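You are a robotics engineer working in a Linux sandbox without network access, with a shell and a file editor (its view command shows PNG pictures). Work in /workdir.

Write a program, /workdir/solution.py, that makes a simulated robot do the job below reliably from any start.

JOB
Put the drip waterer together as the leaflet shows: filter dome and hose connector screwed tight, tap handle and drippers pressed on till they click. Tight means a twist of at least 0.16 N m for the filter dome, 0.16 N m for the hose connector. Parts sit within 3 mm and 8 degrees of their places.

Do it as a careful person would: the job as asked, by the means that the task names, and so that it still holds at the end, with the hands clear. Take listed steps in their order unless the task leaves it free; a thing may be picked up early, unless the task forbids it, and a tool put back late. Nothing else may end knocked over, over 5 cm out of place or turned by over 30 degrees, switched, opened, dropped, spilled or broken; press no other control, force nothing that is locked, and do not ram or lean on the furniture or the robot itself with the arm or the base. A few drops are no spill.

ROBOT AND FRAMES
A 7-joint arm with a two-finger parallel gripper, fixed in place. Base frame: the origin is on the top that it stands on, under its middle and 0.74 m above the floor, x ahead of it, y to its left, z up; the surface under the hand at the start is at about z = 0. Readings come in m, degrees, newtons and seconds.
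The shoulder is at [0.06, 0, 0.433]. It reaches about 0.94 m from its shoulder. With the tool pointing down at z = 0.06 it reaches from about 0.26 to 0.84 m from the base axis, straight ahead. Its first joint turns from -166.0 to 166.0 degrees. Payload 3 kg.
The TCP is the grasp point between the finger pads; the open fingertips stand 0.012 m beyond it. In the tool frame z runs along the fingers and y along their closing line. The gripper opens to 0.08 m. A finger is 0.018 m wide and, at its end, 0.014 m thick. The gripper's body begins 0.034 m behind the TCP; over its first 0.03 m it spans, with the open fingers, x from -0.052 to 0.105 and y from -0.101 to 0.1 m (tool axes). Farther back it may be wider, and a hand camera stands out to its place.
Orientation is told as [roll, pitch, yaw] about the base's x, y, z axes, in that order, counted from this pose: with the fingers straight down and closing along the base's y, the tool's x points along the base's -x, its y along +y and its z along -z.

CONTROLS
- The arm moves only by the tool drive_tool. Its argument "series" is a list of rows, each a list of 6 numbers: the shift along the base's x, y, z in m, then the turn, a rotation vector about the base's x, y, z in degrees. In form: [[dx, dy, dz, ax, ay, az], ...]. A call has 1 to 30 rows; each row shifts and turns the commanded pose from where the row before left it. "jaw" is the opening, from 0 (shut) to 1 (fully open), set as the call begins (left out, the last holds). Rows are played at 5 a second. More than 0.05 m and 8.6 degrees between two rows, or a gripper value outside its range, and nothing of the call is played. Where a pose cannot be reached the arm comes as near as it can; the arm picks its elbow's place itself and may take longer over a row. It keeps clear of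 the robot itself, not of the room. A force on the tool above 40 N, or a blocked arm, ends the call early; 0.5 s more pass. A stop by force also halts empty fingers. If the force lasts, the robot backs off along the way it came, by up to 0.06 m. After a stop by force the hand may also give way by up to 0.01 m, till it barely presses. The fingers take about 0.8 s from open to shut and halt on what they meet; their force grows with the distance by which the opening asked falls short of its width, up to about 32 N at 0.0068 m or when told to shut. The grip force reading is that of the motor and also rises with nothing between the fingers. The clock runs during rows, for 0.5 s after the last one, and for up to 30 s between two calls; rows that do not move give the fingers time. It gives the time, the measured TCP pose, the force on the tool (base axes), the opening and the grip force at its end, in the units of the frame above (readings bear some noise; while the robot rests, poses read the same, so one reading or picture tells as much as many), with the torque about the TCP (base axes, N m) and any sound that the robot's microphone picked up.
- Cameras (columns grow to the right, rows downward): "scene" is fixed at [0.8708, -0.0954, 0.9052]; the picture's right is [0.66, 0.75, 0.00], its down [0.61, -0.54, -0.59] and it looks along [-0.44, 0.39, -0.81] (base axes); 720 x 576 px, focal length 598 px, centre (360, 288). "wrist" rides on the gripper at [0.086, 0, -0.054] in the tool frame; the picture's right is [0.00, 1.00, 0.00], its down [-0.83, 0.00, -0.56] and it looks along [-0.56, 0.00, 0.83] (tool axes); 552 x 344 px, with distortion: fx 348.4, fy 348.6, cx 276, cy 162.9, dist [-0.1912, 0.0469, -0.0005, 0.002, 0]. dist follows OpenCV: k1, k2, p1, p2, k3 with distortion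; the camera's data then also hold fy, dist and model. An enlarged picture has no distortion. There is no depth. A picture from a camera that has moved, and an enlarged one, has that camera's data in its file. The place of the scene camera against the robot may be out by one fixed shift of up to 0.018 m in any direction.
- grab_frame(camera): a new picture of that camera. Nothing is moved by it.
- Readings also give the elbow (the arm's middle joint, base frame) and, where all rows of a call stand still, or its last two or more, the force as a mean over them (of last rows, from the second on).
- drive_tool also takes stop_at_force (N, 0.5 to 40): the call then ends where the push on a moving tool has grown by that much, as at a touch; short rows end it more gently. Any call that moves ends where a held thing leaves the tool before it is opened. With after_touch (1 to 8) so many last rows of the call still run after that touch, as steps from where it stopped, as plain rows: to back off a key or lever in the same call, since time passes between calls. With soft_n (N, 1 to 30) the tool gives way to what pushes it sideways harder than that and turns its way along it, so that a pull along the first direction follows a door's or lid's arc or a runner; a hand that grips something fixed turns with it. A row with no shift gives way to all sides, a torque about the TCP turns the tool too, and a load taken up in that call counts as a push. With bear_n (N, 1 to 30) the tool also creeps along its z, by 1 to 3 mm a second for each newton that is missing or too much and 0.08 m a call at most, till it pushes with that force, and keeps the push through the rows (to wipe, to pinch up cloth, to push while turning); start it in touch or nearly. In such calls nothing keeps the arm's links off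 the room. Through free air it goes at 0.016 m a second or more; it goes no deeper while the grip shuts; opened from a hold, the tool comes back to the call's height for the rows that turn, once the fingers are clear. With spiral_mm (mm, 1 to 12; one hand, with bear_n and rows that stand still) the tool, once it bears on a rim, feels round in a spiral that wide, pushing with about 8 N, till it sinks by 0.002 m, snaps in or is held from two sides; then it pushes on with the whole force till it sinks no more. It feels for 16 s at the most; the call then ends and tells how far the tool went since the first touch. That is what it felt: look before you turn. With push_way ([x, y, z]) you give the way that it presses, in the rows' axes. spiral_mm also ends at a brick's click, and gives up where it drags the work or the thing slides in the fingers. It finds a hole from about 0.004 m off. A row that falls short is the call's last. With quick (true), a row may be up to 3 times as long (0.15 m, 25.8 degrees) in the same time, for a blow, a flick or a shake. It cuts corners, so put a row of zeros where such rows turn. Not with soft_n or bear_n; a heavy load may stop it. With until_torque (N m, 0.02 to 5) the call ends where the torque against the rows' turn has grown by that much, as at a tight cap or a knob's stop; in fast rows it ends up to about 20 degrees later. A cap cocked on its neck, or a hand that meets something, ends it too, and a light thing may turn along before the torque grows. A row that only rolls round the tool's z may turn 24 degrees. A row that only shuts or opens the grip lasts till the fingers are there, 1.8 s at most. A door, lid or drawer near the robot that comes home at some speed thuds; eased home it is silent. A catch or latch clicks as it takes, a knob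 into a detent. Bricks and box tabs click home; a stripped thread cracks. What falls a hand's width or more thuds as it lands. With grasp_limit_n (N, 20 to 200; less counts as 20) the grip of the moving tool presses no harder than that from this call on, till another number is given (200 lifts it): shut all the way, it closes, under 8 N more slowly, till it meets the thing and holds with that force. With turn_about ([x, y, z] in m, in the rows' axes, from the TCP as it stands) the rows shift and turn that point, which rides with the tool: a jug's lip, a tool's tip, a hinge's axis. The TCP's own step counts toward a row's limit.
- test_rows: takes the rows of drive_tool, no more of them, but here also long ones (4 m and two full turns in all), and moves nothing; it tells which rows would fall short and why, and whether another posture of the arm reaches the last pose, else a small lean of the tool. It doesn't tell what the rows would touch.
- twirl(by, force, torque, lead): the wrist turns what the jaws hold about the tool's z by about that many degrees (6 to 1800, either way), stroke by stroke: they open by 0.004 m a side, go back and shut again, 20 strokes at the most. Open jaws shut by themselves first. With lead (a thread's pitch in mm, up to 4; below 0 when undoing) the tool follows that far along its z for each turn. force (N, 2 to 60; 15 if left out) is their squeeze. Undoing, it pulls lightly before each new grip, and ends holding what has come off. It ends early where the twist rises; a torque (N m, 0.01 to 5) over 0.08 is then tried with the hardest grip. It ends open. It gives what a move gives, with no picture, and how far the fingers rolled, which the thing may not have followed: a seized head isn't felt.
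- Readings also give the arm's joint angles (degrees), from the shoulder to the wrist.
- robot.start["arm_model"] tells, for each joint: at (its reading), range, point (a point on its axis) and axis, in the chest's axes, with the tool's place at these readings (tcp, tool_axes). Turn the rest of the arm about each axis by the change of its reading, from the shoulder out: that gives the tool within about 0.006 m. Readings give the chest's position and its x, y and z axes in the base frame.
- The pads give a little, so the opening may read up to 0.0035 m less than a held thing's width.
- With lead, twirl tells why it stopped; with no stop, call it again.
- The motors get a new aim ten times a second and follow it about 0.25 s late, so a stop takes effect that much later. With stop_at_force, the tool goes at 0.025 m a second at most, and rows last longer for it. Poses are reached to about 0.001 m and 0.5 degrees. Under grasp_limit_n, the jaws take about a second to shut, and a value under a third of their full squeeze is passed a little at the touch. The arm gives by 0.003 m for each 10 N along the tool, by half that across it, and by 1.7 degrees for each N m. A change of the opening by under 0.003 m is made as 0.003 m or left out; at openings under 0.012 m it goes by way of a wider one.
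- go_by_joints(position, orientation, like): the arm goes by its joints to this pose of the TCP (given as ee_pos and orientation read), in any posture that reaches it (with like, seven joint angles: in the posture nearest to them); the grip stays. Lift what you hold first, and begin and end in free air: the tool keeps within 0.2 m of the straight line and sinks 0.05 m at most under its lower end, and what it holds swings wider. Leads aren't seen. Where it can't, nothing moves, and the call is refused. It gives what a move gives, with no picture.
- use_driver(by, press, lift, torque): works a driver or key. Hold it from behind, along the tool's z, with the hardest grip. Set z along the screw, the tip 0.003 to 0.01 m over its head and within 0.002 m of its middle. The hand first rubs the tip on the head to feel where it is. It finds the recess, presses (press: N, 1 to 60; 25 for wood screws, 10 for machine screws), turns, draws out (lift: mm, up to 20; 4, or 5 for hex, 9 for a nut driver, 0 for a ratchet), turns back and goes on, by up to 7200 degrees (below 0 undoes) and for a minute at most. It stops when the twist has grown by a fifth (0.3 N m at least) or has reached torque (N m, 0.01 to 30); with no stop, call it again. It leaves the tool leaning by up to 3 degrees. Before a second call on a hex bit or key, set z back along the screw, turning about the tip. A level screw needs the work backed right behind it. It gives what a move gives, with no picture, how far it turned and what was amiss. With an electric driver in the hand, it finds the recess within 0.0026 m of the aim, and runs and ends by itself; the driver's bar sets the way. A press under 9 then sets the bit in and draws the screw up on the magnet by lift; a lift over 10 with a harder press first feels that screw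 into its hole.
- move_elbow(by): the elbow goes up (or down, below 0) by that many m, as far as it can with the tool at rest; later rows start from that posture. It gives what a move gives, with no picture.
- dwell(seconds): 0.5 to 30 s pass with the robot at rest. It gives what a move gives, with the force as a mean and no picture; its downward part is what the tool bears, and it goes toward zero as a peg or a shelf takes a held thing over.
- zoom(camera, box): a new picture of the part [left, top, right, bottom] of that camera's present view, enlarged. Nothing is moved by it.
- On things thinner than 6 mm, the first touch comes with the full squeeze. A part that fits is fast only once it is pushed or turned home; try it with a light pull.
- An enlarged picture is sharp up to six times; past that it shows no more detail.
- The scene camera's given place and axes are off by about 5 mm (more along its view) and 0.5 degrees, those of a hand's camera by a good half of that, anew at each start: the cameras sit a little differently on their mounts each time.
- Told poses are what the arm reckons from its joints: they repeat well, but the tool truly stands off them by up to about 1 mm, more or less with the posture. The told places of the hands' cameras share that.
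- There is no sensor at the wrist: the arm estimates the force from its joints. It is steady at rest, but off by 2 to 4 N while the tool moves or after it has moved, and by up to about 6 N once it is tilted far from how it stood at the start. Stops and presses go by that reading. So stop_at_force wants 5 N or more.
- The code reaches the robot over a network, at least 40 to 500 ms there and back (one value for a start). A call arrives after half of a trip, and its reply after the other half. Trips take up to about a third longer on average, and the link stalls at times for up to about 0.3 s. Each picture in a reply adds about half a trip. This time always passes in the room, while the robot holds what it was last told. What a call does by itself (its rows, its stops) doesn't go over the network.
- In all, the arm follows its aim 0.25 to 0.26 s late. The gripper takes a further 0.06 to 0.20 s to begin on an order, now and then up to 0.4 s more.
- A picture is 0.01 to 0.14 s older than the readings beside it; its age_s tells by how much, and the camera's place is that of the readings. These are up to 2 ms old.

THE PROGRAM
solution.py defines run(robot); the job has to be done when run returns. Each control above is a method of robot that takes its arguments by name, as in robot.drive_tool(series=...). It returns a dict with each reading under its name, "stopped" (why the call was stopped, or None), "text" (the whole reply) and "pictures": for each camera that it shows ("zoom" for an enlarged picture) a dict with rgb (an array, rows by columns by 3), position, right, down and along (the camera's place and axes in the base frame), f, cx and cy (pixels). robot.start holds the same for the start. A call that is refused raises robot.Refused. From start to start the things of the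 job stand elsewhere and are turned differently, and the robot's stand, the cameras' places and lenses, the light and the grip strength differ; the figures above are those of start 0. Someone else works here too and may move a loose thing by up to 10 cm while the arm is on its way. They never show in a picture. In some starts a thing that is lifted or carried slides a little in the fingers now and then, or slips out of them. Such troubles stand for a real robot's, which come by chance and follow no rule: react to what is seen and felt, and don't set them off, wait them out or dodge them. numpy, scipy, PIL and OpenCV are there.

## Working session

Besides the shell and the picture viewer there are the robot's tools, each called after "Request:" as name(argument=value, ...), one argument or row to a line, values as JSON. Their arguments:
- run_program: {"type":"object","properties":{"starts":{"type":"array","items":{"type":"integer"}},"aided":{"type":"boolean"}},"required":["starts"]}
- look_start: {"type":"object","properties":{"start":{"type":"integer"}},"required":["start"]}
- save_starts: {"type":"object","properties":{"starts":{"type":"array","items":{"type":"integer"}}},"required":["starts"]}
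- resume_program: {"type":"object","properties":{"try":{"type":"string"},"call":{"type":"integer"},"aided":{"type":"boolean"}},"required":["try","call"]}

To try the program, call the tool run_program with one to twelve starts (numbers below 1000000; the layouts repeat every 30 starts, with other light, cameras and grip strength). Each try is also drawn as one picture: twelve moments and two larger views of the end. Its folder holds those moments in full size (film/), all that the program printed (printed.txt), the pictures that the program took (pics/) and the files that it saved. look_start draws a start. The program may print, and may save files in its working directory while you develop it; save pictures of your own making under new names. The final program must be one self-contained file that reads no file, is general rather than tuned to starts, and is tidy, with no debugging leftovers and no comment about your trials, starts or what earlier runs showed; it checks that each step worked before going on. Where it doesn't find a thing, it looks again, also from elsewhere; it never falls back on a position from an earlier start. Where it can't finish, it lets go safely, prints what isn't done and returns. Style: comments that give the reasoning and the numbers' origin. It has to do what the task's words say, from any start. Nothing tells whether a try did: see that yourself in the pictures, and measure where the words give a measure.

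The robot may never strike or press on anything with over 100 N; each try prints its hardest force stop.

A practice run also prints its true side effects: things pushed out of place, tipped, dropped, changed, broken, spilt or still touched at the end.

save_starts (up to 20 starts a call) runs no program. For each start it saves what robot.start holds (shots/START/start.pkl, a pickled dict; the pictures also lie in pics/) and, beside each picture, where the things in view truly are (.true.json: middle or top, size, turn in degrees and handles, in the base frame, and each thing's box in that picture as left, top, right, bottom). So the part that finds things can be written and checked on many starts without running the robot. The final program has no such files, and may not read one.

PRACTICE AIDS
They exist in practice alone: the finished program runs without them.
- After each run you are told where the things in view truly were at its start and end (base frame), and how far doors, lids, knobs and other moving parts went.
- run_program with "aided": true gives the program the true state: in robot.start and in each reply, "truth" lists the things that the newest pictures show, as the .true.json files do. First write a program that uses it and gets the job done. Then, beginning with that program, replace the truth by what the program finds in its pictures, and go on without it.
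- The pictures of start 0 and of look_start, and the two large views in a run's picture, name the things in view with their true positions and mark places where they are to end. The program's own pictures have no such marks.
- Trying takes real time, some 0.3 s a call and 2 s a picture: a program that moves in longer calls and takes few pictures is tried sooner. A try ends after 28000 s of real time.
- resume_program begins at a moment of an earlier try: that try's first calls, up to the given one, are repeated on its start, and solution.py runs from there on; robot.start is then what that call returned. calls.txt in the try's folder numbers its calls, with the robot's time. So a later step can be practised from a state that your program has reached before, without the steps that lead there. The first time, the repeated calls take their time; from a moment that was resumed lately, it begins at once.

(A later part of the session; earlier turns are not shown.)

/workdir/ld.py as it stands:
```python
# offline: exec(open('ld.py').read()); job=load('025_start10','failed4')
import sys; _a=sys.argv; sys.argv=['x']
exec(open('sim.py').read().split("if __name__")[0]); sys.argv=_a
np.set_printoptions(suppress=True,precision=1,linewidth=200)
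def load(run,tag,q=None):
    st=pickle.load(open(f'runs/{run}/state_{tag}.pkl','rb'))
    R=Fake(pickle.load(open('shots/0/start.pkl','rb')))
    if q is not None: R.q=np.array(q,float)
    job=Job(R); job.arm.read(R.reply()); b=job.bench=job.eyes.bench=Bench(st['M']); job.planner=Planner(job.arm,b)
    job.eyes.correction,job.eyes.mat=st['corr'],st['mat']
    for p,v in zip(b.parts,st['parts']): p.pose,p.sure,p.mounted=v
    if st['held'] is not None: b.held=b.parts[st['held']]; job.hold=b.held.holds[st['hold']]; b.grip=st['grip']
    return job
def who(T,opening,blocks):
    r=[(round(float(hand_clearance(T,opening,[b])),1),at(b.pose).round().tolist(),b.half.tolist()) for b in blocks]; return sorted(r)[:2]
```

```bash
cd /workdir && cat src/i_plan.py
```

```text
# ---------------------------------------------------------------------------
# Choosing how to take a part, where to set it down, and how to bring it to its seat.
# ---------------------------------------------------------------------------

STANDOFF = 40.0     # from where the hand goes straight in
STROKE = 90.0       # how far the hand turns a screwed part between two grips
HOVER = 16.0        # between a part's foot and what it is to go on


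@dataclass
class Move:
    """A pose of the tool, the posture from which it is reached in a straight line, and their cost."""
    tool: np.ndarray
    start: np.ndarray
    cost: float
    hold: Hold = None
    opening: float = None
    grip: np.ndarray = None     # the tool's pose in the part's frame once the fingers have closed
    rest: tuple = None          # what the part is to be set down in; None if it goes to its seat


def tight(room, enough):
    """A cost that grows as the room shrinks below `enough`."""
    return 2 * np.maximum(0, 1 - room / enough) ** 2


class Planner:
    def __init__(self, arm, bench):
        self.arm, self.bench = arm, bench
        self.whim = 0.0         # chance added to the costs, so that a new try need not repeat a failed one

    def cheapest(self, costs, work_out, most=60):
        """The best of the moves that work_out(k) gives, trying the k of least cost first."""
        costs, best = costs + self.whim * self.arm.random.uniform(size=len(costs)), None
        for tried, k in enumerate(np.argsort(costs)):
            if not np.isfinite(costs[k]) or (best is not None and (costs[k] + 0.4 > best.cost or tried > most)):
                break
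            move = work_out(k)
            if move is not None:
                move.cost += costs[k]
                best = move if best is None or move.cost < best.cost else best
        return best

    def reach(self, T, start, blocks, then=None, stroke=0.0):
        """The move from the pose `start` straight to T, if the arm can make it, go on to `then` and turn the hand."""
        best = None
        for q, cost in itertools.islice(self.arm.choices(T, blocks), 5):
            if best is not None and cost > best.cost:
                break
            ends = [follow(q, end) for end in (start, then) if end is not None]
            if all(end is not None and np.abs(end - q).max() < 40 for end in ends):
                ends = np.array(ends + [q + stroke * np.eye(7)[6]])
                cost += max(0.0, awkwardness(ends).max() - awkwardness(q))
                if joint_margin(ends).min() > 1 and arm_clearance(ends, blocks + STAND).min() > 6 and (best is None or cost < best.cost):
                    best = Move(T, ends[0], cost)
        return best

    def grips(self, part, T, hold, pitches, sides=(0,), cramped=False):
        """Poses of the tool in the part's frame for that hold, and their costs."""
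        standing = abs(T[2, 2]) > 0.75
        spins = [0] if not part.round else np.arange(0, 360 if hold.out else 180, 15) if standing else [0, -12, 12, -24, 24]
        backs = hold.backs + (hold.backs[-1] + 3,) * cramped
        spin, pitch, flip, back, side = grid(spins if hold.axis != "z" else [0], pitches, [0, 180], backs, sides)
        level = heading(np.cross(T[2, :3], UP)) if part.round and not standing else 0.0
        along = {"x": turn("z", 90), "y": np.eye(4), "z": turn("x", 90)}[hold.axis]
        G = (turn("z", level + spin) @ shift(hold.out, 0, hold.height) @ along @ turn("y", pitch) @ FINGERS_DOWN
             @ turn("z", flip) @ shift(side, 0, -back))
        tool = T @ G
        tilt, slope = angle(tool[:, :3, 2], -UP), np.degrees(np.arcsin(np.abs(tool[:, 2, 1]).clip(0, 1)))
        keep = (tilt < 66) & (slope < 30)
        off_middle = (back - hold.backs[0]) / 12 + np.abs(side) / 12
        return G[keep], ((tilt / 60) ** 2 + slope / 15 + off_middle + (hold.axis == "z"))[keep]

    def settings(self, part, G, opening, rest, share=1.0):
        """For grips G, tool poses that set the part down on z = 0 in that rest; and costs, inf where none does."""
        up = part.resting(rest, 0, 0, 0, 0)[2, :3] @ G[:, :3, :3]         # in the tool's axes
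        if part.round and rest[0] % 180:                                  # it may lie on any side
            axis = G[:, 2, :3]
            side = unit(np.cross(axis, [0, 1, 0]))
            side = np.where(np.abs(axis[:, 1:2]) > 0.7, [0, 0, -1], side * -np.sign(side[:, 2:] + 1e-9))
            up = axis * np.cos(np.radians(rest[0])) + side * np.sin(np.radians(rest[0]))
        exact = np.degrees(np.arctan2(up[:, 0], -up[:, 2]))
        poses, costs = np.tile(np.eye(4), (len(G), 1, 1)), np.full(len(G), np.inf)
        most = part.lean if rest == UPRIGHT else 36.0       # on its side it settles from almost any tilt
        for lean in np.linspace(0, share * most, 5):
            tilt = exact - np.clip(exact, -lean, lean)
            todo = np.isinf(costs) & (np.abs(tilt) < 62) & (np.abs(up[:, 1]) < 0.45)
            if todo.any():
                T = (turn("y", tilt) @ FINGERS_DOWN @ turn("x", -np.degrees(np.arcsin(up[:, 1].clip(-1, 1)))))[todo]
                T = shift(z=-place(T @ inv(G[todo]), part.points)[..., 2].min(-1)) @ T
                room = hand_clearance(T, opening, [TABLE])      # below zero the fingertips touch down first
                poses[todo] = T
                costs[todo] = np.where(room > -1.5, (tilt[todo] / 60) ** 2 + 2 * (lean / most) ** 2 + tight(room, 4), np.inf)
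        return poses, costs

    def pick(self, part, T, rest, skew, cramped):
        """The best way to take the part at pose T: for setting it down in `rest`, or else for mounting it.

        The closing fingers may have to swing the part by `skew`. If `cramped`, they come with
        4 mm less to spare on each side, may graze things, and may take it with their very tips.
        """
        T, spare = part.nudged(T, np.r_[np.zeros(5), skew]), abs(skew) / 3 - 8 * cramped
        blocks = self.bench.obstacles(but=part, margin=2)
        own = [block.moved(T) for block in part.blocks]
        options = []
        for hold in part.holds:
            opening = hold.opening + spare
            if rest is None and not hold.final:
                continue
            if rest is None:
                G, costs = self.grips(part, T, hold, part.slants)
            else:
                G, costs = self.grips(part, T, hold, np.arange(-180, 180, 4), [-5, 0, 5], cramped)
                above = place(T @ G, finger_points(opening))[..., 2].min(-1) > self.bench.ground(part.middle(T)) - 8
                # Some of the lean is kept in hand, as the grip never comes out just as planned.
                G, costs = G[above], costs[above] + self.settings(part, G[above], hold.opening, rest, 0.75)[1]
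            G, costs = G[costs < np.inf], costs[costs < np.inf]
            rooms, near = (np.min([hand_clearance(T @ G @ shift(z=-back), opening, things) for back in (0, STANDOFF)], 0)
                           for things in (blocks, STAND + TRUNK))
            rooms = np.min([rooms, near, clearance(place(T @ G, PALM_POINTS), own)], 0)
            costs = costs + 2 * tight(near, 25)         # the robot may refuse to come that close to itself
            options += [(cost + tight(room, 5), grip, hold) for cost, room, grip in zip(costs, rooms, G) if room > 0.4 - cramped]

        seatings = {}

        def work_out(k):
            _, grip, hold = options[k]
            move = self.reach(T @ grip, T @ grip @ shift(z=-STANDOFF), blocks, shift(z=15) @ T @ grip)
            if move is not None and rest is None:
                key = np.round(inv(grip)[:3, 2:], 2).tobytes()         # grips that differ only by a spin mount alike
                if key not in seatings:
                    seatings[key] = self.mount(part, grip, hold)
                if seatings[key] is None:
                    return None
                move.cost += seatings[key].cost
            if move is not None:
                move.hold, move.opening, move.grip, move.rest = hold, hold.opening + spare, grip, rest
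            return move

        return self.cheapest(np.array([option[0] for option in options]), work_out)

    def mount(self, part, grip, hold):
        """The best way to bring the part, held in that grip, down on its seat."""
        blocks = self.bench.obstacles(but=part, margin=2)
        seat = self.bench.seat(part)
        T = seat @ shift(z=part.drop) @ turn("z", np.arange(0, 360, 15 if part.round else 180)) @ grip
        swings = (0, -STROKE / 2, -STROKE) if part.joint == "screwed" else (0,)
        rooms = np.min([hand_clearance(seat @ turn("z", swing) @ inv(seat) @ T, hold.width + 7, blocks + STAND + TRUNK) for swing in swings], 0)
        rise = part.rise - part.drop + HOVER
        # The camera has to see the part's foot and the seat from where the hand hovers.
        eye = at(shift(z=rise) @ T, 86, 0, -54)
        mounted = [block.moved(other.pose) for other in self.bench.parts if other.mounted and other.seat[0] != part.seat[0] for block in other.blocks]
        blind = clearance(np.linspace(eye, at(seat, z=part.rise), 16).swapaxes(0, 1), mounted) < 3
        lengthwise = (T[:, :3, 0] @ seat[:3, 0]) ** 4         # then the part hides the fittings that tell where the seat is
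        costs = np.where(rooms > 0.4, tight(rooms, 7) + 3 * blind + lengthwise, np.inf)
        return self.cheapest(costs, lambda k: self.reach(
            T[k], shift(z=rise) @ T[k], blocks, shift(z=STANDOFF) @ T[k], stroke=-swings[-1]))

    def push(self, part, home):
        """The pose with the fingertips on the mounted part: as at `home`, but as little tilted as there is room for."""
        top, opening = part.push
        blocks = self.bench.obstacles(but=part, margin=2) + STAND
        lean = np.degrees(np.arctan2(-home[2, 0], -home[2, 2]))
        for share in (1, 0.5, 0):
            T = frame((home @ turn("y", share * lean))[:3, :3], at(self.bench.seat(part), z=top)) @ shift(z=-12)
            q = follow(self.arm.joints, shift(z=STANDOFF) @ T)
            if q is not None and arm_clearance(q, blocks) > 6 and hand_clearance(T, self.arm.opening, blocks + TRUNK) > 2:
                break
        return T

    def spots(self, part):
        """Free spots on the mat, and their costs: least near the part, where the arm works at ease."""
        x, y = grid(np.arange(-360, 361, 30), np.arange(-125, 141, 22))
        points = place(self.bench.manifold, np.c_[x, y, np.full(len(x), MAT_TOP + 16)])
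        blocks = [block for block in self.bench.obstacles(but=part) if at(block.pose, z=block.half[2])[2] > MAT_TOP + 1]
        inside = np.minimum(MAT.half[0] - np.abs(x), MAT.half[1] - np.abs(y - MAT.pose[1, 3]))
        room = np.minimum(clearance(points[:, None], blocks + STAND, far=100), 1.3 * inside) - part.radius
        ease = length(points[:, :2] - SHOULDER[:2])
        costs = ((ease - 450) / 170) ** 2 + 2 * tight(room, 60) + length(points - part.middle()) / 300
        costs[room < 22] = np.inf
        chosen = []
        for k in np.argsort(costs):
            if np.isfinite(costs[k]) and len(chosen) < 10 and all(length(points[k] - points[j]) > 45 for j in chosen):
                chosen.append(k)
        return points[chosen] * [1, 1, 0] + [0, 0, MAT_TOP], costs[chosen]

    def put(self, part, grip, hold, rest):
        """The best way to set the held part down in that rest, where its next step can be taken.

        With no rest, it is set down as it comes with the fingers straight down.
        """
        opening = hold.opening
        if rest is None:
            pose = shift(z=np.vstack([place(inv(grip), part.points), FINGER_POINTS])[:, 2].max()) @ FINGERS_DOWN
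        else:
            (pose,), (cost,) = self.settings(part, grip[None], opening, rest)
            if np.isinf(cost):
                return None
        plan_ahead = rest is not None and (rest != UPRIGHT or not part.round)
        blocks = self.bench.obstacles(but=part, margin=4)
        points, costs = self.spots(part)
        k, yaw = grid(np.arange(len(points)), np.arange(0, 360, 20))
        T = shift(*points[k].T) @ turn("z", yaw) @ shift(*-part.middle(pose @ inv(grip))[:2]) @ pose
        others = [block for block in blocks if at(block.pose, z=block.half[2])[2] > MAT_TOP + 1] + STAND + TRUNK
        rooms = np.min([hand_clearance(T @ shift(z=-back), opening, others) for back in (0, STANDOFF)], 0)
        costs = np.where(rooms > 5, costs[k] + tight(rooms, 20), np.inf)

        def work_out(k):
            move = self.reach(T[k], shift(z=25) @ T[k], blocks, T[k] @ shift(z=-STANDOFF))
            if move is not None and plan_ahead:
                then = self.take(part, self.settled(part, T[k] @ inv(grip), rest), last_resort=False)
                if then is None:
                    return None
                move.cost += then.cost
            return move

        return self.cheapest(costs, work_out, most=6 if plan_ahead else 60)

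    def settled(self, part, T, rest):
        """The pose that the part settles in when it is let go at T on the mat."""
        middle = part.middle(T)
        still = part.resting(rest, 0, 0, 0, 0)
        axis = 2 if rest[0] % 180 else 0
        return part.resting(rest, heading(T[:3, axis]) - heading(still[:3, axis]), middle[0], middle[1], MAT_TOP)

    def take(self, part, T, last_resort=True):
        """The pick that brings the part at pose T nearest to its seat."""
        poses = sorted(part.alike(T), key=part.tilt)
        standing = part.tilt(poses[0]) < 40
        aims = [(None, 0, False)] * int(standing) + [(UPRIGHT, 0, False)] * int(last_resort or not standing)
        if last_resort:
            # Else it is first set down where it is easier to take. In a corner, or at the end of the
            # arm's reach, the hand has no choice of direction.
            skews = [0] if standing and part.round else [0, 12, -12, 24, -24, 36, -36]
            aims += [(part.rests[:2][-1], skew, cramped) for cramped in (False, True) for skew in skews]
        for aim in aims:
            moves = [self.pick(part, pose, *aim) for pose in poses[:1 if standing else 2]]
            if any(moves):
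                return min(filter(None, moves), key=lambda move: move.cost)
        return None
```

```bash
cd /workdir && cat src/j_job.py
```

```text
# ---------------------------------------------------------------------------
# The job.
# ---------------------------------------------------------------------------

# The job asks for 0.16 N m. The twist is read as a difference, which scatters by 0.08 N m,
# so it has to pass this in two strokes that the thread has also stopped.
TIGHT = 0.22


class Job:
    def __init__(self, robot):
        self.arm = Arm(robot)
        self.eyes = Eyes(self.arm)
        self.bench = self.planner = None
        self.hold = None        # how the part in the hand is held
        self.home = None        # the tool's pose at which that part is home

    def prepare(self):
        for tries_left in (2, 1, 0):
            try:
                self.eyes.survey()
                break
            except Trouble as trouble:
                if not tries_left:
                    raise
                print(f"{trouble}; trying again")
        self.bench = self.eyes.bench
        self.planner = Planner(self.arm, self.bench)

    # Taking, holding and setting down

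    def carry(self, grip):
        bench = self.bench
        bench.grip, bench.held.pose = grip, self.arm.pose @ inv(grip)
        self.arm.load = place(inv(grip), bench.held.skin)

    def holding(self):
        """The pads give, so the opening may read up to 3.5 mm under the part's width."""
        return -4.5 < self.arm.opening - self.hold.width < 2.5

    def let_go(self, opening):
        if self.bench.held:
            self.carry(self.bench.grip)
        self.bench.held, self.arm.load = None, np.zeros((0, 3))
        self.arm.grip(opening)

    def check_hold(self, over_seat=False):
        """Measures how the part sits in the fingers by now. False if it is there but can't be made out."""
        grip = self.eyes.in_hand(over_seat)
        if not self.holding():
            raise Trouble(f"the {self.bench.held.name} has slipped out")
        if grip is not None:
            self.carry(grip)
        return grip is not None

    def pick(self, part, move, pictures):
        arm, bench = self.arm, self.bench
        arm.grip(move.opening)
        arm.travel(move.start, bench.obstacles())
        # Round parts roll a little, and someone may have moved things while the arm was on its way.
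        arm.wait()
        expected = part.pose
        self.eyes.glance()
        picture = self.eyes.snap(part.middle(expected), 70 + part.radius)
        T, supports = bench.refine(pictures + [picture], part, expected)
        log("recheck", np.array(supports), difference(expected, T))  # DEV
        tool = T @ inv(expected) @ move.tool
        if supports[-1] < max(0.2, 0.4 - 0.15 * self.planner.whim) or hand_clearance(tool, move.opening, bench.loose(but=part)) < 0:
            raise Trouble(f"things have moved round the {part.name}")
        part.pose = T
        arm.slide(tool @ shift(z=-8))
        arm.feel(tool, 7)
        miss = difference(np.eye(4), inv(tool) @ arm.pose)
        log("pick error", miss)  # DEV
        if length(miss[:3]) > 4:
            raise Trouble(f"the fingers met something before the {part.name}")
        self.hold, self.home = move.hold, None
        arm.grip(0, grasp_limit_n=20 if move.hold.out else 200)       # the ring is soft
        if not self.holding():
            arm.grip(move.opening)
            raise Trouble(f"the {part.name} was missed")
        bench.held = part
        self.carry(move.grip @ step(miss * [1, 0, 1, 0, 1, 0]))       # the pads have lined it up the other ways
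        lifted = shift(z=[20, 40, 60]) @ arm.pose                     # higher only if it had come to rest on a fitting
        arm.slide(lifted[np.argmax(clearance(place(lifted, arm.load), bench.obstacles()) > 0)])
        self.check_hold()

    def put(self, *rests):
        """Sets the held part down on a free spot of the mat, in the first of the rests that its grip allows."""
        arm, bench, part = self.arm, self.bench, self.bench.held
        for rest in rests + (None,):
            move = self.planner.put(part, bench.grip, self.hold, rest)
            if move is not None:
                break
        else:
            raise NoWay(f"there is no way to set the {part.name} down")
        arm.travel(move.start, bench.obstacles())
        known = self.check_hold()
        self.eyes.glance()
        lowest = np.vstack([place(part.pose, part.points), place(arm.pose, finger_points(self.hold.opening))])[:, 2].min()
        tool = shift(z=MAT_TOP - lowest) @ arm.pose
        if min(hand_clearance(tool, self.hold.opening, bench.loose()), clearance(place(tool, arm.load), bench.loose())) < 2:
            log([(p.name, p.middle().round(), p.tilt().round(), round(p.sure, 2), hand_clearance(tool, self.hold.opening, [b.moved(p.pose) for b in p.blocks]).round()) for p in bench.parts if not p.mounted and p is not part and length(p.middle() - at(tool)) < 200])  # DEV
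            raise Trouble(f"the spot for the {part.name} is no longer free")
        arm.slide(shift(z=6 if known else 22) @ tool)
        arm.feel(shift(z=-1.5) @ tool)
        log("put", place(arm.pose @ inv(bench.grip), part.points)[:, 2].min(), part.tilt(arm.pose @ inv(bench.grip)))  # DEV
        self.let_go(self.hold.opening)
        part.pose = self.planner.settled(part, part.pose, rest or part.rests[-1])
        arm.wait()
        arm.slide(arm.pose @ shift(z=-STANDOFF))

    def fetch(self, part):
        """Gets the part into the hand, upright. A lying part is first stood up and then taken anew from above."""
        for _ in range(6):
            pictures = self.eyes.locate(part)
            part.mounted = self.bench.on_seat(part)
            if part.mounted:
                return
            move = self.planner.take(part, part.pose)
            if move is None:
                raise NoWay(f"the {part.name} can't be reached")
            log("take", part.name, move.hold.axis, move.rest, angle(move.tool[:3, 2], -UP), move.cost)  # DEV
            self.pick(part, move, pictures)
            if move.rest is None:
                return
            self.put(move.rest, *part.rests)
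        raise Trouble(f"the {part.name} does not stay standing")

    # Mounting

    def height(self):
        """How far the hand is over its place for the part that is home."""
        return self.arm.pose[2, 3] - self.home[2, 3]

    def hover(self, part):
        """Brings the held part over its seat, and measures both in one picture."""
        arm, bench = self.arm, self.bench
        for _ in range(3):
            planned = bench.grip
            move = self.planner.mount(part, planned, self.hold)
            if move is None:
                raise NoWay(f"there is no way to the seat of the {part.name}")
            arm.travel(move.start, bench.obstacles())
            self.check_hold(over_seat=True)
            slip = difference(planned, bench.grip)
            if length(slip[:3]) < 2 and length(slip[3:]) < 4:
                seat = bench.seat(part)
                spin = heading((inv(seat) @ part.pose)[:2, 0])
                self.home = seat @ turn("z", spin if part.round else 180 * round(spin / 180)) @ bench.grip
                return
        raise Trouble(f"the {part.name} has shifted in the fingers")

    def set_on(self, part):
        """Sets the held part on its fitting; where it stays on the rim, it is lifted and measured anew."""
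        for _ in range(3):
            self.hover(part)
            save_state(self, "hover%d" % self.bench.parts.index(part))  # DEV
            went_on = self.lower(part) or not self.lift_off(part)
            if not self.holding():
                raise Trouble(f"the {part.name} has slipped out")
            if went_on:
                part.mounted = True
                return
        raise Trouble(f"the {part.name} does not go on")

    def lower(self, part):
        """Lowers the held part from over its seat. False if it does not get past the rim."""
        arm = self.arm
        arm.heard = ""
        arm.slide(shift(z=max(part.rise, part.drop) + 6) @ self.home, stride=3, stop_at_force=10)
        if part.over:
            arm.slide(shift(z=part.rim + 4) @ self.home, stride=2, stop_at_force=8)
        arm.feel(shift(z=part.drop) @ self.home)
        log("touch", self.height())  # DEV
        if part.joint == "laid":
            return True
        arm.bear(6)
        log("bear", self.height())  # DEV
        if self.height() < part.rim - 2.5:
            return True
        outcome = arm.bear(10, spiral_mm=4)["stopped"] or ""
        log("spiral", self.height(), outcome)  # DEV
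        self.home[:2, 3] = arm.pose[:2, 3]
        # The dome's thread begins right at the rim, so there only the sideways feel can tell.
        caught = part.pitch and "it sank" in outcome and self.height() < part.rim + 6
        return caught or self.height() < part.rim - 2.5

    def adopt(self, part):
        """Takes over a part that has fallen right on its seat, as if the hand had set it there."""
        self.hold = next(hold for hold in part.holds if hold.final)
        grips, costs = self.planner.grips(part, np.eye(4), self.hold, part.slants)
        move = next(filter(None, (self.planner.mount(part, grip, self.hold) for grip in grips[np.argsort(costs)])), None)
        if move is None:
            raise NoWay(f"there is no way to the seat of the {part.name}")
        self.home = shift(z=-part.drop) @ move.tool

    def lift_off(self, part):
        """Draws the held part straight up from its seat. False if the fitting holds on to it."""
        # Ceasing to push already changes the force by up to 10 N; the rest is a light pull.
        for _ in range(2):
            self.arm.slide(shift(z=part.rise + HOVER) @ self.home, stride=2, stop_at_force=16)
            log("lift off", self.height())  # DEV
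            if self.height() > part.rise + HOVER / 2:
                return True
        return False

    def release(self, part):
        self.let_go(self.hold.width + 7)
        part.pose = self.bench.seat(part)

    def come_back(self, part):
        """Brings the empty hand to where it let the part go."""
        arm, above = self.arm, shift(z=STANDOFF) @ self.home
        if length(arm.pose[:2, 3] - above[:2, 3]) > 5 or angle(arm.pose[:3, 0], above[:3, 0]) > 5:
            move = self.planner.reach(self.home, above, self.bench.obstacles(but=part), stroke=STROKE * (part.joint == "screwed"))
            if move is None:
                raise NoWay(f"there is no way back to the {part.name}")
            arm.grip(self.hold.width + 7)
            arm.travel(move.start, self.bench.obstacles())

    def lay(self, part):
        """Lets the ring fall round the neck. If it has hung on the thread, a fingertip on each side presses it down."""
        if self.bench.held:
            self.release(part)
        else:
            self.press(part)

    def press(self, part):
        """Pushes the part home: in the fingers as far as they hold it, then with the fingertips from above."""
        arm = self.arm
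        if self.bench.held:
            for force in (11, 16):          # from about 18 N on it would slide in the fingers
                if "snap" not in arm.heard:
                    arm.bear(force)
                    log("push", force, self.height(), arm.heard)  # DEV
            self.release(part)
            if "snap" in arm.heard:
                return
        else:
            self.come_back(part)
        on_top = self.planner.push(part, self.home)
        arm.slide(shift(z=on_top[2, 3] + part.rim + 5 - arm.pose[2, 3]) @ arm.pose)
        arm.slide(shift(z=part.rim + 3) @ on_top)
        arm.grip(part.push[1])
        arm.feel(on_top)
        calm = arm.force[:2]
        # Push fits take up to about 25 N. The arm gives sideways under the load, by 0.15 mm for each
        # newton; it is moved by as much, so that the push stays straight.
        for force in (15, 22, 22, 30, 30):
            arm.bear(force, aside=np.clip(0.15 * (arm.force[:2] - calm), -1, 1))
            left = arm.pose[2, 3] - on_top[2, 3]
            log("press", force, left, arm.force, arm.heard)  # DEV
            home = "snap" in arm.heard if part.joint == "clicked" else left < 1
            if home:
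                break
        arm.bear(2)         # a plain move would begin by adding the push once more
        if not home:        # the force may read 6 N more than it is
            arm.feel(shift(z=-14) @ arm.pose, 32)
            log("last push", arm.pose[2, 3] - on_top[2, 3], arm.force, arm.heard)  # DEV

    def screw(self, part):
        """Screws the part on, stroke by stroke, until it resists with more than the twist asked for."""
        arm, seat = self.arm, self.bench.seat(part)
        axis, turned, proofs = seat[:3, 3], 0.0, 0
        if self.bench.held:
            height = self.height()
        else:
            self.come_back(part)
            height = part.pose[2, 3] - axis[2]
        # After the first stroke the hand takes the part square and on its axis.
        square = seat @ turn("z", heading((inv(seat) @ self.home)[:2, 0]) - 180) @ shift(z=self.home[2, 3] - axis[2]) @ FINGERS_DOWN
        while turned < 6 * 360:
            if not self.bench.held:
                arm.slide(shift(z=max(0.0, height - part.pitch * turned / 360)) @ square, stride=6)
                # The fingers slip on the part at about 0.6 N m with these grips, which spares the thread.
                arm.grip(0, grasp_limit_n=20 if self.hold.width > 40 else 200)
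                if not self.holding():
                    raise Trouble(f"the {part.name} is not on its thread")
            idle = arm.twist
            went = arm.swing(axis, -STROKE, 5, bear_n=5, push_way=[0, 0, -1], until_torque=0.25)
            resisted = bool(arm.reply["stopped"])
            # Such a stop lets the twist go, so it is built up anew, over one flat of the part at most.
            for _ in range(8 * resisted):
                if went < STROKE - 3 and arm.twist - idle < 0.35:
                    went += arm.swing(axis, -3, 3)
            # The reading's zero drifts; what goes away as the fingers open was real.
            twist = arm.twist
            self.release(part)
            turned, proofs = turned + went, proofs + (resisted and twist - arm.twist > TIGHT)
            log("stroke", turned, resisted, twist - arm.twist) if resisted else 0  # DEV
            if proofs == 2:
                return
            arm.drive([[0, 0, 0.4, 0, 0, went / 5]] * 5)       # back, and up by what the push had added
        raise Trouble(f"the {part.name} does not get tight")

    def confirm(self, part):
        """Lifts the hand off and looks whether the part sits as the job asks, within 3 mm and 8 degrees."""
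        self.arm.slide(shift(z=max(0.0, STANDOFF + part.drop - self.height())) @ self.arm.pose)
        off = self.look_at_seat(part)
        if off is None or length(off[:3]) > 3 or length(off[3:5 if part.round else 6]) > 8:
            raise Trouble(f"the {part.name} does not sit right")
        if part.joint == "clicked" and "snap" not in self.arm.heard and off[2] > 0.5:
            raise Trouble(f"the {part.name} has not clicked")

    def look_at_seat(self, part):
        """Finds out whether the part is on its seat, and returns how far off it is there."""
        off = self.eyes.inspect(part)
        part.mounted, part.sure = off is not None, float(off is not None)
        if part.mounted:
            part.pose = self.bench.seat(part) @ shift(z=off[2])
        return off

    def back_off(self):
        """Leaves whatever the hand is at, and sets down what it still holds."""
        arm, part = self.arm, self.bench.held
        if part and self.holding() and not part.mounted and self.at_seat(part):
            part.mounted = not self.lift_off(part)
        if part and (part.mounted or not self.holding()):
            self.let_go(self.hold.width + 7)
            part.pose, part.sure = (self.bench.seat(part), 1.0) if part.mounted else (part.pose, 0.0)
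        ways = [arm.pose, arm.pose @ shift(z=-30), shift(z=30) @ arm.pose]
        rooms = [-np.inf if q is None else min(12.0, arm.room(q, self.bench.obstacles())) for q in (follow(arm.joints, T) for T in ways)]
        arm.slide(ways[np.argmax(rooms)], stride=3, stop_at_force=25)
        if self.bench.held:
            self.put(*part.rests)

    def at_seat(self, part):
        off = at(inv(self.bench.seat(part)) @ self.arm.pose @ inv(self.bench.grip))
        return self.home is not None and length(off[:2]) < 10 and off[2] < part.rise + HOVER / 2

    def fit(self, part):
        """One step of the leaflet, tried anew where something goes wrong."""
        self.home, self.arm.heard, failures = None, "", 0
        while failures < 16:
            self.planner.whim = min(0.4 * failures, 3.0)
            try:
                if failures:
                    self.back_off()
                    if part.mounted or (not part.sure and self.bench.from_seat(part) < 45):
                        self.look_at_seat(part)
                if not part.mounted:
                    self.fetch(part)
                if self.bench.held:
                    self.set_on(part)
                elif self.home is None:
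                    self.adopt(part)
                {"laid": self.lay, "screwed": self.screw}.get(part.joint, self.press)(part)
                self.confirm(part)
                return
            except Trouble as trouble:
                print(f"{trouble}; trying again") if not QUIET else 0  # DEV
                print(f"{trouble}; trying again")  # FINAL
                log("TROUBLE", trouble)  # DEV
                failures += 4 if isinstance(trouble, Lost) else 1       # a search takes long
        raise Trouble(f"the {part.name} could not be fitted")

    def leave(self):
        """Ends with an empty hand, well above the work."""
        arm = self.arm
        if self.bench and self.bench.held:
            with suppress(Trouble):
                self.back_off()
        with suppress(Trouble):
            if self.bench and self.bench.held:      # with no planned way down, it goes straight down until it touches
                arm.slide(shift(z=-arm.lowest(arm.pose)) @ arm.pose, stride=3, stop_at_force=6)
                self.let_go(self.hold.opening)
            arm.slide(shift(z=max(0.0, 180 - arm.lowest(arm.pose))) @ arm.pose, stride=5, stop_at_force=20)
            arm.grip(80)


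def run(robot):
    job, done = Job(robot), 0
    try:
        job.prepare()
        for part in job.bench.parts:
            job.fit(part)
            done += 1
            save_state(job, "done%d" % done)  # DEV
        print("The drip waterer is put together.")
    except Trouble as trouble:
        print(f"Stopped: {trouble}. Not fitted:", ", ".join(part.name for part in make_parts()[done:]))
    finally:
        job.leave()
```

```bash
cd /workdir && cat sim.py t20.py build.py
```

```text
# offline planning test: python sim.py seed_from seed_to [-v] ; fake robot + fake eyes
import sys,glob,pickle,time,json
src=''.join(open(f).read() for f in sorted(glob.glob('src/?_*.py')))
exec(src)
V='-v' in sys.argv
def log(*a):
    if V: print('   ',*[np.round(x,2).tolist() if isinstance(x,(np.ndarray,float,np.floating)) else x for x in a])
save_state=trace=show=keep=lambda *a,**k:None
class Fake:
    class Refused(Exception): pass
    def __init__(s,st): s.start=st; s.q=np.array(st['joint angles']); s.w=.08; s.n=0; s.width=0
    def reply(s,stopped=None):
        T=tool_pose(s.q); s.n+=1
        return {'ee_pos':(T[:3,3]/1000).tolist(),'orientation':Rotation.from_matrix(T[:3,:3]@FINGERS_DOWN[:3,:3]).as_euler('xyz',degrees=True).tolist(),'joint angles':s.q.tolist(),'grip_width':s.w,'force':[0,0,0],'stopped':stopped,'text':'','clock':0,'wrist_torque':[0,0,0]}
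    def dwell(s,seconds): return s.reply()
    def go_by_joints(s,position,orientation,like): s.q=np.array(like); return s.reply()
    def drive_tool(s,series,jaw=None,**k):
        if jaw is not None: s.w=max(jaw*.08,s.width/1000 if jaw==0 else 0)
        T=tool_pose(s.q)
        for r in series:
            T=frame(Rotation.from_rotvec(r[3:],degrees=True).as_matrix()@T[:3,:3],T[:3,3]+1000*np.array(r[:3]))
            q=follow(s.q,T)
            if q is None: print('   row falls short'); return s.reply('short')
            s.q=q
        return s.reply()
try: L=pickle.load(open('lay.pkl','rb'))
except OSError:
    L=[]
    for k in range(11):
        d=pickle.load(open(f'runs/007_start{k}/data.pkl','rb')); L.append((d['truth'],d['M']))
    pickle.dump(L,open('lay.pkl','wb'))
def scene(seed):
    rng=np.random.default_rng(seed); s=seed%11; th,M=L[s]
    B=Bench(M)
    for p in B.parts:
        t=th.get(p.name)
        for tries in range(200):
            c=1000*np.array(t['centre']) if t else at(M,rng.uniform(230,380),rng.uniform(-120,120),20)
            if tries or rng.random()<0.15*(seed>=11): c=c+np.r_[unit(rng.normal(size=2))*rng.uniform(20,100),0]
            tilt=t['tilt'] if t else 90
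            rest=min(p.rests,key=lambda r:abs(r[0]+r[1]-tilt))
            p.pose=p.resting(rest,rng.uniform(0,360),c[0],c[1],B.ground(c))
            if p is B.parts[0] and not tries and clearance(place(p.pose,p.skin),B.obstacles(but=p)+STAND)>-1: break
            if clearance(place(p.pose,p.skin),[k for k in B.obstacles(but=p) if at(k.pose,z=k.half[2])[2]>9]+STAND)>12 and length(c-SHOULDER)<985 and abs(at(inv(M),*c)[1])<150 and abs(at(inv(M),*c)[0])<390: break
        p.sure=1
    if '-o' in sys.argv:
        for p in B.parts[3:]:
            old=p.pose
            for tries in range(100):
                if rng.random()<.5: x,y=rng.uniform(-400,400),-160+rng.uniform(-14,6)
                else: x,y=rng.choice([-1,1])*(400+rng.uniform(-6,14)),rng.uniform(-160,150)
                c=at(M,x,y,20); T=p.resting(p.rests[1],rng.uniform(0,360),c[0],c[1],8.)
                out=M[:3,:3]@([0,-1,0] if y<-153 and abs(x)<390 else [np.sign(x),0,0])
                def drop(T):
                    P=place(T,p.skin); L=place(inv(M),P); g=np.where((np.abs(L[:,0])<400)&(L[:,1]>-160),8.,0); return shift(z=(g-P[:,2]).max())@T
                T=min((drop(p.nudged(T,np.r_[0,0,0,np.cross(UP,out)*a])) for a in range(0,30,2)),key=lambda T:p.middle(T)[2])
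                if clearance(place(T,p.skin),[k for k in B.obstacles(but=p) if at(k.pose,z=k.half[2])[2]>9]+STAND)>25 and length(c-SHOULDER)<930: p.pose=T; break
    return B,pickle.load(open(f'shots/{s}/start.pkl','rb'))
def one(seed):
    B,st=scene(seed); R=Fake(st); job=Job(R); job.arm.read(R.reply()); job.bench=job.eyes.bench=B; job.planner=Planner(job.arm,B); e=job.eyes
    e.snap=lambda *a:type('P',(),{'pose':job.arm.pose@e.mount})(); e.glance=lambda:None
    B.measure=lambda pics,part:part.pose; B.refine=lambda pics,part,T:(T,[1]*3); e.in_hand=lambda o:B.grip
    o=[]; pick=job.pick
    def pk(part,move,pics): o[-1]+={None:'M',UPRIGHT:'s'}.get(move.rest,'r')+'%d'%angle(move.tool[:3,2],-UP); R.width=move.hold.width; pick(part,move,pics)
    job.pick=pk
    e.overlook(0,-60); t0=time.time()
    for part in B.parts:
        o.append(part.name.split()[-1][:4]+':' if 'drip' not in part.name else part.name[:3]+':')
        try:
            job.fetch(part); job.hover(part); job.arm.slide(shift(z=part.drop)@job.home); job.let_go(job.hold.width+7); job.arm.slide(shift(z=45)@job.arm.pose)
        except Trouble as x:
            o[-1]+=f' **{x} @{at(inv(B.manifold),*part.middle())[:2].round()} r{length(part.middle()[:2]-SHOULDER[:2]):.0f} t{part.tilt():.0f}**'
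            if '-x' in sys.argv: raise
            B.held=None; job.arm.load=np.zeros((0,3)); R.q=np.array(st['joint angles']); job.arm.read(R.reply())
        part.pose=B.seat(part); part.mounted=True
    return f'{seed} '+' '.join(o)+f' {time.time()-t0:.0f}s'
if __name__=='__main__':
    from multiprocessing import Pool
    seeds=range(int(sys.argv[1]),int(sys.argv[2]))
    for l in (map(one,seeds) if len(seeds)==1 else Pool().imap(one,seeds)):
        if '**' in l or '-f' not in sys.argv: print(l,flush=True)
exec(open('ld.py').read())
f=Route.find
def find(self):
    try: return f(self)
    except NoWay:
        print('room',self.room,'low',self.low)
        for q in self.ends:
            F=link_frames(q); balls=np.stack([at(F[k],*m) for k,m,_ in LINK_BALLS]); r=np.array([x[2] for x in LINK_BALLS])
            print(q.round(),at(F[-1]).round(),(np.min([b.distance(balls) for b in TRUNK],0)-r).round()[2:],arm_clearance(q,self.blocks+STAND).round(),hand_clearance(F[-1],31,STAND+TRUNK).round(),len(self.raised(q)))
        raise
Route.find=find
print(one(10))
import sys,re,glob,base64
# python build.py [extra dev main] [state.pkl]   |  python build.py final
files=sorted(glob.glob('src/?_*.py'))
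if sys.argv[1:]==['final']:
    s=''.join(open(f).read() for f in files)
    s=''.join(l for l in s.splitlines(True) if not l.rstrip().endswith('# DEV')).rstrip().replace('  # FINAL','')+'\n'
else:
    k=[i for i,f in enumerate(files) if 'a_geo' in f][0]
    s=''.join(open(f).read() for f in files[:k+1]+['src/dev.py']+files[k+1:])
    s=''.join(l for l in s.splitlines(True) if not l.rstrip().endswith('# FINAL'))
    if len(sys.argv)>2: s+='\nSTATE = %r\n'%base64.b64encode(open(sys.argv[2],'rb').read())
    if len(sys.argv)>1: s+=open(sys.argv[1]).read()
open('solution.py','w').write(s); compile(s,'solution.py','exec'); print(len(s.splitlines()),'lines')
```

```bash
cd /workdir && cat src/a_geo.py src/e_see.py
```

```text
"""Puts the drip waterer together as its leaflet shows.

The order is the leaflet's: sealing ring, filter cartridge, filter dome, hose connector, tap
handle, then the red, black, green and white drippers on outlets 1 to 4.

The hand's camera first finds the manifold and is calibrated on its brass fittings. Each part is
found by its colour and measured from two sides by fitting its shape to its outline. A lying part
is stood up on the mat and taken anew from above. Over its seat, part and fitting are measured
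once more; then the part is lowered by feel, and laid, pushed, screwed or clicked home. Twist,
click and a last look tell whether that worked. If not, or if the part has slipped out or been
moved, it is looked for again.
"""
import itertools
from contextlib import suppress
from dataclasses import dataclass

import cv2
import numpy as np
from scipy.ndimage import map_coordinates
from scipy.spatial.transform import Rotation

# ---------------------------------------------------------------------------
# Poses: 4 x 4 matrices, or stacks of them. Millimetres and degrees throughout.
# ---------------------------------------------------------------------------

UP = np.array([0.0, 0.0, 1.0])


def identity(shape):
    T = np.zeros(shape + (4, 4))
    T[...] = np.eye(4)
    return T


def shift(x=0.0, y=0.0, z=0.0):
    T = identity(np.broadcast(x, y, z).shape)
    T[..., 0, 3], T[..., 1, 3], T[..., 2, 3] = x, y, z
    return T


def turn(axis, degrees):
    i, j = {"x": (1, 2), "y": (2, 0), "z": (0, 1)}[axis]
    a = np.radians(degrees)
    T = identity(np.shape(a))
    T[..., i, i] = T[..., j, j] = np.cos(a)
    T[..., j, i], T[..., i, j] = np.sin(a), -np.sin(a)
    return T


def frame(R, p):
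    T = np.eye(4)
    T[:3, :3], T[:3, 3] = R, p
    return T


def step(v):
    """The pose given by a shift v[:3] and a rotation vector v[3:]."""
    return frame(Rotation.from_rotvec(v[3:6], degrees=True).as_matrix(), v[:3])


def inv(T):
    return np.linalg.inv(T)


def place(T, points):
    """Points (n, 3) of the frame or frames T, told in the frame around."""
    return np.asarray(points, float) @ np.swapaxes(T[..., :3, :3], -1, -2) + T[..., None, :3, 3]


def at(T, x=0.0, y=0.0, z=0.0):
    return T[..., :3, :3] @ np.array([x, y, z], float) + T[..., :3, 3]


def difference(A, B):
    """Shift and rotation vector, in the outer axes, that lead from pose A to pose B."""
    w = Rotation.from_matrix(B[:3, :3] @ A[:3, :3].T).as_rotvec(degrees=True)
    return np.r_[B[:3, 3] - A[:3, 3], w]


def length(v):
    return np.sqrt(np.einsum("...i,...i", v, v))


def unit(v):
    return v / np.maximum(length(v), 1e-9)[..., None]


def angle(u, v):
    return np.degrees(np.arccos(np.clip(np.sum(unit(u) * unit(v), -1), -1, 1)))


def wrap(degrees, period=360.0):
    return (degrees + period / 2) % period - period / 2


def heading(v):
    return np.degrees(np.arctan2(v[..., 1], v[..., 0]))


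def grid(*axes):
    """All combinations of the values, as one flat array for each axis."""
    return [a.ravel() for a in np.meshgrid(*axes, indexing="ij")]


# ---------------------------------------------------------------------------
# Pictures, colours, and fitting a known shape to its outline.
# ---------------------------------------------------------------------------

def ramp(value, none, full):
    return np.clip((value - none) / (full - none), 0, 1)


# How well a pixel suits a colour, from 0 to 1. The picture is balanced so that the mat is a
# neutral grey of brightness v = 1; a = log(red / green) and b = log(blue / green). The limits lie
# midway between the things' measured colours: wood (0.25, -0.35), brass (0.3, -1.2), the handle
# (0.7, -0.7), red (1.0, -0.05), green (-0.7, -0.6), the dome (-0.2, 0.25), the base plate (-0.2, -0.1),
# white (0.04, 0.02) and black (0.04, 0.07).
COLOURS = {
    "red": lambda a, b, v: np.minimum(ramp(a, 0.35, 0.7), ramp(b + 0.42 * a, -0.06, 0.06)),
    "orange": lambda a, b, v: np.minimum(ramp(a + 0.22 * b, 0.2, 0.4), ramp(b + 0.42 * a, 0.06, -0.06)),
    "yellow": lambda a, b, v: np.minimum(ramp(-b - a, 0.15, 0.5), ramp(a, -0.25, -0.05)),
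    "green": lambda a, b, v: np.minimum(ramp(-a, 0.25, 0.55), ramp(-b, 0.2, 0.45)),
    # Over wood the dome's clear wall is only grey.
    "blue": lambda a, b, v: 0.7 * ramp(b - 0.6 * a, 0.08, 0.22) + 0.3 * ramp(b - 0.6 * a, -0.45, -0.15),
    "black": lambda a, b, v: ramp(v, 1.0, 0.65) * ramp(b + a / 2, 0.01, 0.06) * ramp(np.hypot(a - 0.04, b - 0.07), 0.16, 0.1),
    "white": lambda a, b, v: ramp(v + 6 * np.minimum(a, 0.05), 1.15, 1.55) * ramp(np.hypot(a - 0.04, b - 0.02), 0.14, 0.08),
    "plate": lambda a, b, v: np.minimum(ramp(-a, 0.05, 0.15), ramp(v, 0.95, 0.8)) * (b < 0.03) * (a > -0.45),
    "dark": lambda a, b, v: ramp(v, 1.4, 0.7),
}


class Picture:
    """An undistorted picture. `told` is its camera's pose as told, `pose` as we believe it."""

    def __init__(self, raw, correction=np.eye(4), mat=None, opening=None, tool=None):
        self.told = frame(np.c_[raw["right"], raw["down"], raw["along"]], 1000 * np.array(raw["position"]))
        self.pose = self.told @ correction
        self.f, self.centre = raw["f"], np.array([raw["cx"], raw["cy"]]) - 0.5
        self.raw = cv2.GaussianBlur(np.asarray(raw["rgb"], np.float32), (0, 0), 0.9)
        self.size = self.raw.shape[:2]
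        self.opening, self.tool = opening, tool
        self.balance(np.median(self.raw, (0, 1)).mean() * np.ones(3) if mat is None else mat)

    def balance(self, mat):
        self.rgb = self.raw / np.float32(mat)
        logs = np.log(self.rgb + 0.065)       # the offset calms the grain in dark pixels
        self.tones = logs[..., 0] - logs[..., 1], logs[..., 2] - logs[..., 1], self.rgb.mean(-1)
        self.maps = {}

    def colour(self, name):
        if name not in self.maps:
            self.maps[name] = COLOURS[name](*self.tones).astype(np.float32)
        return self.maps[name]

    def lens(self, points):
        """Pixels of points that are told in the camera's axes."""
        return self.f * points[..., :2] / np.maximum(points[..., 2:], 1.0) + self.centre

    def pixels(self, points):
        return self.lens(place(inv(self.pose), points))

    def scale(self, point):
        """Pixels for each millimetre at the point."""
        return self.f / max(1.0, at(inv(self.pose), *point)[2])

    def ray(self, pixels):
        return (pixels - self.centre) / self.f @ self.pose[:3, :2].T + self.pose[:3, 2]

    def on_level(self, pixels, z):
        rays = self.ray(pixels)
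        return self.pose[:3, 3] + rays * (z - self.pose[2, 3]) / np.minimum(rays[..., 2:], -1e-3)

    def inside(self, pixels, border=0):
        return ((pixels >= border) & (pixels <= np.array(self.size[::-1]) - 1 - border)).all(-1)

    def sample(self, image, pixels):
        return map_coordinates(image, [pixels[..., 1], pixels[..., 0]], order=1, mode="nearest")

    def paint(self, pieces, view):
        """The mask of convex pieces whose frame stands at `view` in the camera's axes."""
        mask = np.zeros(self.size, np.uint8)
        for piece in pieces:
            points = place(view, piece)
            if (points[:, 2] > 5).sum() >= 3:
                corners = np.clip(self.lens(points[points[:, 2] > 5]), -8000, 8000)
                cv2.fillConvexPoly(mask, cv2.convexHull(np.rint(16 * corners).astype(np.int32)), 1, shift=4)
        return mask


def lathe(*profile, sides=32):
    """The convex solid that the (radius, height) pairs sweep round z."""
    a = np.arange(sides) * 2 * np.pi / sides
    return np.vstack([np.c_[r * np.cos(a), r * np.sin(a), np.full(sides, float(z))] for r, z in profile])


def brick(half_x, half_y, z0, z1, edge=0.0):
    """A box round z whose edges are rounded with the radius `edge`."""
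    signs = np.stack(grid([-1, 1], [-1, 1], [-1, 1]), -1)
    ways = unit(np.stack(grid([0, 1], [0, 1], [0, 1]), -1)[1:].astype(float))
    corner = np.array([half_x, half_y, (z1 - z0) / 2]) - edge + edge * ways
    return np.unique((signs[:, None] * corner).reshape(-1, 3), axis=0) + [0, 0, (z0 + z1) / 2]


def grown(mask, pixels):
    return cv2.dilate(mask, np.ones((2 * int(pixels) + 1,) * 2, np.uint8))


@dataclass
class Sight:
    """A shape in a picture. view(x) is its pose in the camera's axes, given the unknowns x."""
    picture: Picture
    pieces: list
    colour: str
    view: object
    hidden: np.ndarray = None
    core: np.ndarray = None     # a piece round z of another colour, which hides what is behind it
    support: float = 0.0        # the share of the outline that lay on an edge in the last fit
    count: int = 0

    def outline(self, x):
        """Points of the shape on its visible outline, and the outward normals in the picture."""
        picture, view = self.picture, self.view(x)
        points, normals = [], []
        for piece in self.pieces:
            pixels = picture.lens(place(view, piece))
            hull = cv2.convexHull(pixels.astype(np.float32), returnPoints=False)[:, 0]
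            sides = pixels[np.roll(hull, -1)] - pixels[hull]
            ends = np.cumsum(length(sides))
            marks = np.linspace(0, ends[-1], int(np.clip(ends[-1] / 4, 8, 200)), endpoint=False)
            i = np.searchsorted(ends, marks, side="right")
            share = 1 - (ends[i] - marks) / length(sides)[i]
            points.append(piece[hull[i]] + share[:, None] * (piece[np.roll(hull, -1)[i]] - piece[hull[i]]))
            normals.append(unit(sides[i, ::-1] * [1, -1]))
        points, normals = np.vstack(points), np.vstack(normals)
        pixels = picture.lens(place(view, points))
        keep = picture.inside(pixels, 4) & (picture.sample(picture.paint(self.pieces, view), pixels + 2 * normals) == 0)
        if self.hidden is not None:
            keep &= picture.sample(self.hidden, pixels) == 0
        if self.core is not None:
            behind = np.sum(points[:, :2] * (at(inv(view)) - points)[:, :2], -1) < 0
            keep &= ~behind | (picture.sample(picture.paint([self.core], view), pixels) == 0)
        return points[keep], normals[keep]

    def edges(self, x, reach):
        """For points on the outline, where the edge of the colour lies within `reach` mm of each."""
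        picture, view = self.picture, self.view(x)
        points, normals = self.outline(x)
        seen = place(view, points)
        mm = np.median(seen[:, 2]) / picture.f if len(points) else 1.0
        n = int(np.clip(reach / mm, 2, 60))
        offsets = np.arange(-n - 4, n + 5)
        lines = picture.lens(seen)[:, None] + offsets[:, None] * normals[:, None]
        colour = picture.sample(picture.colour(self.colour), lines)
        rgb = np.stack([picture.sample(picture.rgb[..., k], lines) for k in range(3)], -1)
        # The colour tells which edge it is; the steepest change of the picture tells just where.
        fall = (colour[:, :-8] + colour[:, 2:-6] - colour[:, 6:-2] - colour[:, 8:]) / 2
        slope = length(rgb[:, 2:] - rgb[:, :-2])
        merit = (np.maximum(fall, 0) + 0.04 * colour[:, 1:-7]) * np.sqrt(slope[:, 3:-3])
        merit *= np.exp(-0.5 * (offsets[4:-4] / (n + 1)) ** 2)
        peak = (slope[:, 3:-3] >= slope[:, 2:-4]) & (slope[:, 3:-3] >= slope[:, 4:-2])
        row, k = np.arange(len(points)), np.argmax(merit * peak, 1)
        before, top, after = (slope[row, k + j] for j in (2, 3, 4))
        found = k - n + 0.5 * (after - before) / np.maximum(2 * top - before - after, 1e-6)
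        weight = ramp((merit * peak)[row, k], 0.005, 0.1) * ramp(top, 0.02, 0.06)
        return points, normals, picture.lens(seen) + np.clip(found, -n - 1, n + 1)[:, None] * normals, weight, mm


def fit(sights, spread, reach, x=None):
    """The unknowns that lay the shapes' outlines on the pictures' edges.

    `spread` is how far from zero each unknown is expected to be, and `reach` how far off
    (in mm) the outlines may be at first. Returns the unknowns and their remaining spread.
    """
    spread = np.asarray(spread, float)
    x = np.zeros(len(spread)) if x is None else x.copy()
    for far in np.r_[np.geomspace(reach, 0.7, 5), 0.7]:
        found = [sight.edges(x, far) for sight in sights]

        def misses(x):
            return [np.sum((s.picture.lens(place(s.view(x), points)) - edge) * normals, -1) * mm
                    for s, (points, normals, edge, _, mm) in zip(sights, found)]

        # Neighbouring points share their errors, so an outline counts as 40 points of 0.15 mm at most.
        trust = np.concatenate([w * min(1.0, 40 / max(len(w), 1)) / max(0.15, 0.5 * mm) ** 2 for *_, w, mm in found])
        soft = np.concatenate([np.full(len(w), max(far / 3, 0.8 * mm)) for *_, w, mm in found])
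        r = np.concatenate(misses(x))
        J = np.stack([(np.concatenate(misses(x + 0.01 * e)) - r) / 0.01 for e in np.eye(len(x))], -1)
        dx = np.zeros(len(x))
        for _ in range(4):
            w = trust / (1 + ((r + J @ dx) / soft) ** 2) ** 2
            H = J.T @ (w[:, None] * J) + np.diag(spread ** -2)
            dx = -np.linalg.solve(H, J.T @ (w * r) + x / spread ** 2)
        x = x + dx
    for sight, miss, (*_, w, mm) in zip(sights, misses(x), found):
        sight.count = len(w)
        sight.support = float(np.mean((np.abs(miss) < max(0.45, mm)) * np.minimum(1, 3 * w))) if len(w) else 0.0
    return x, np.sqrt(np.diag(np.linalg.inv(H)))
```

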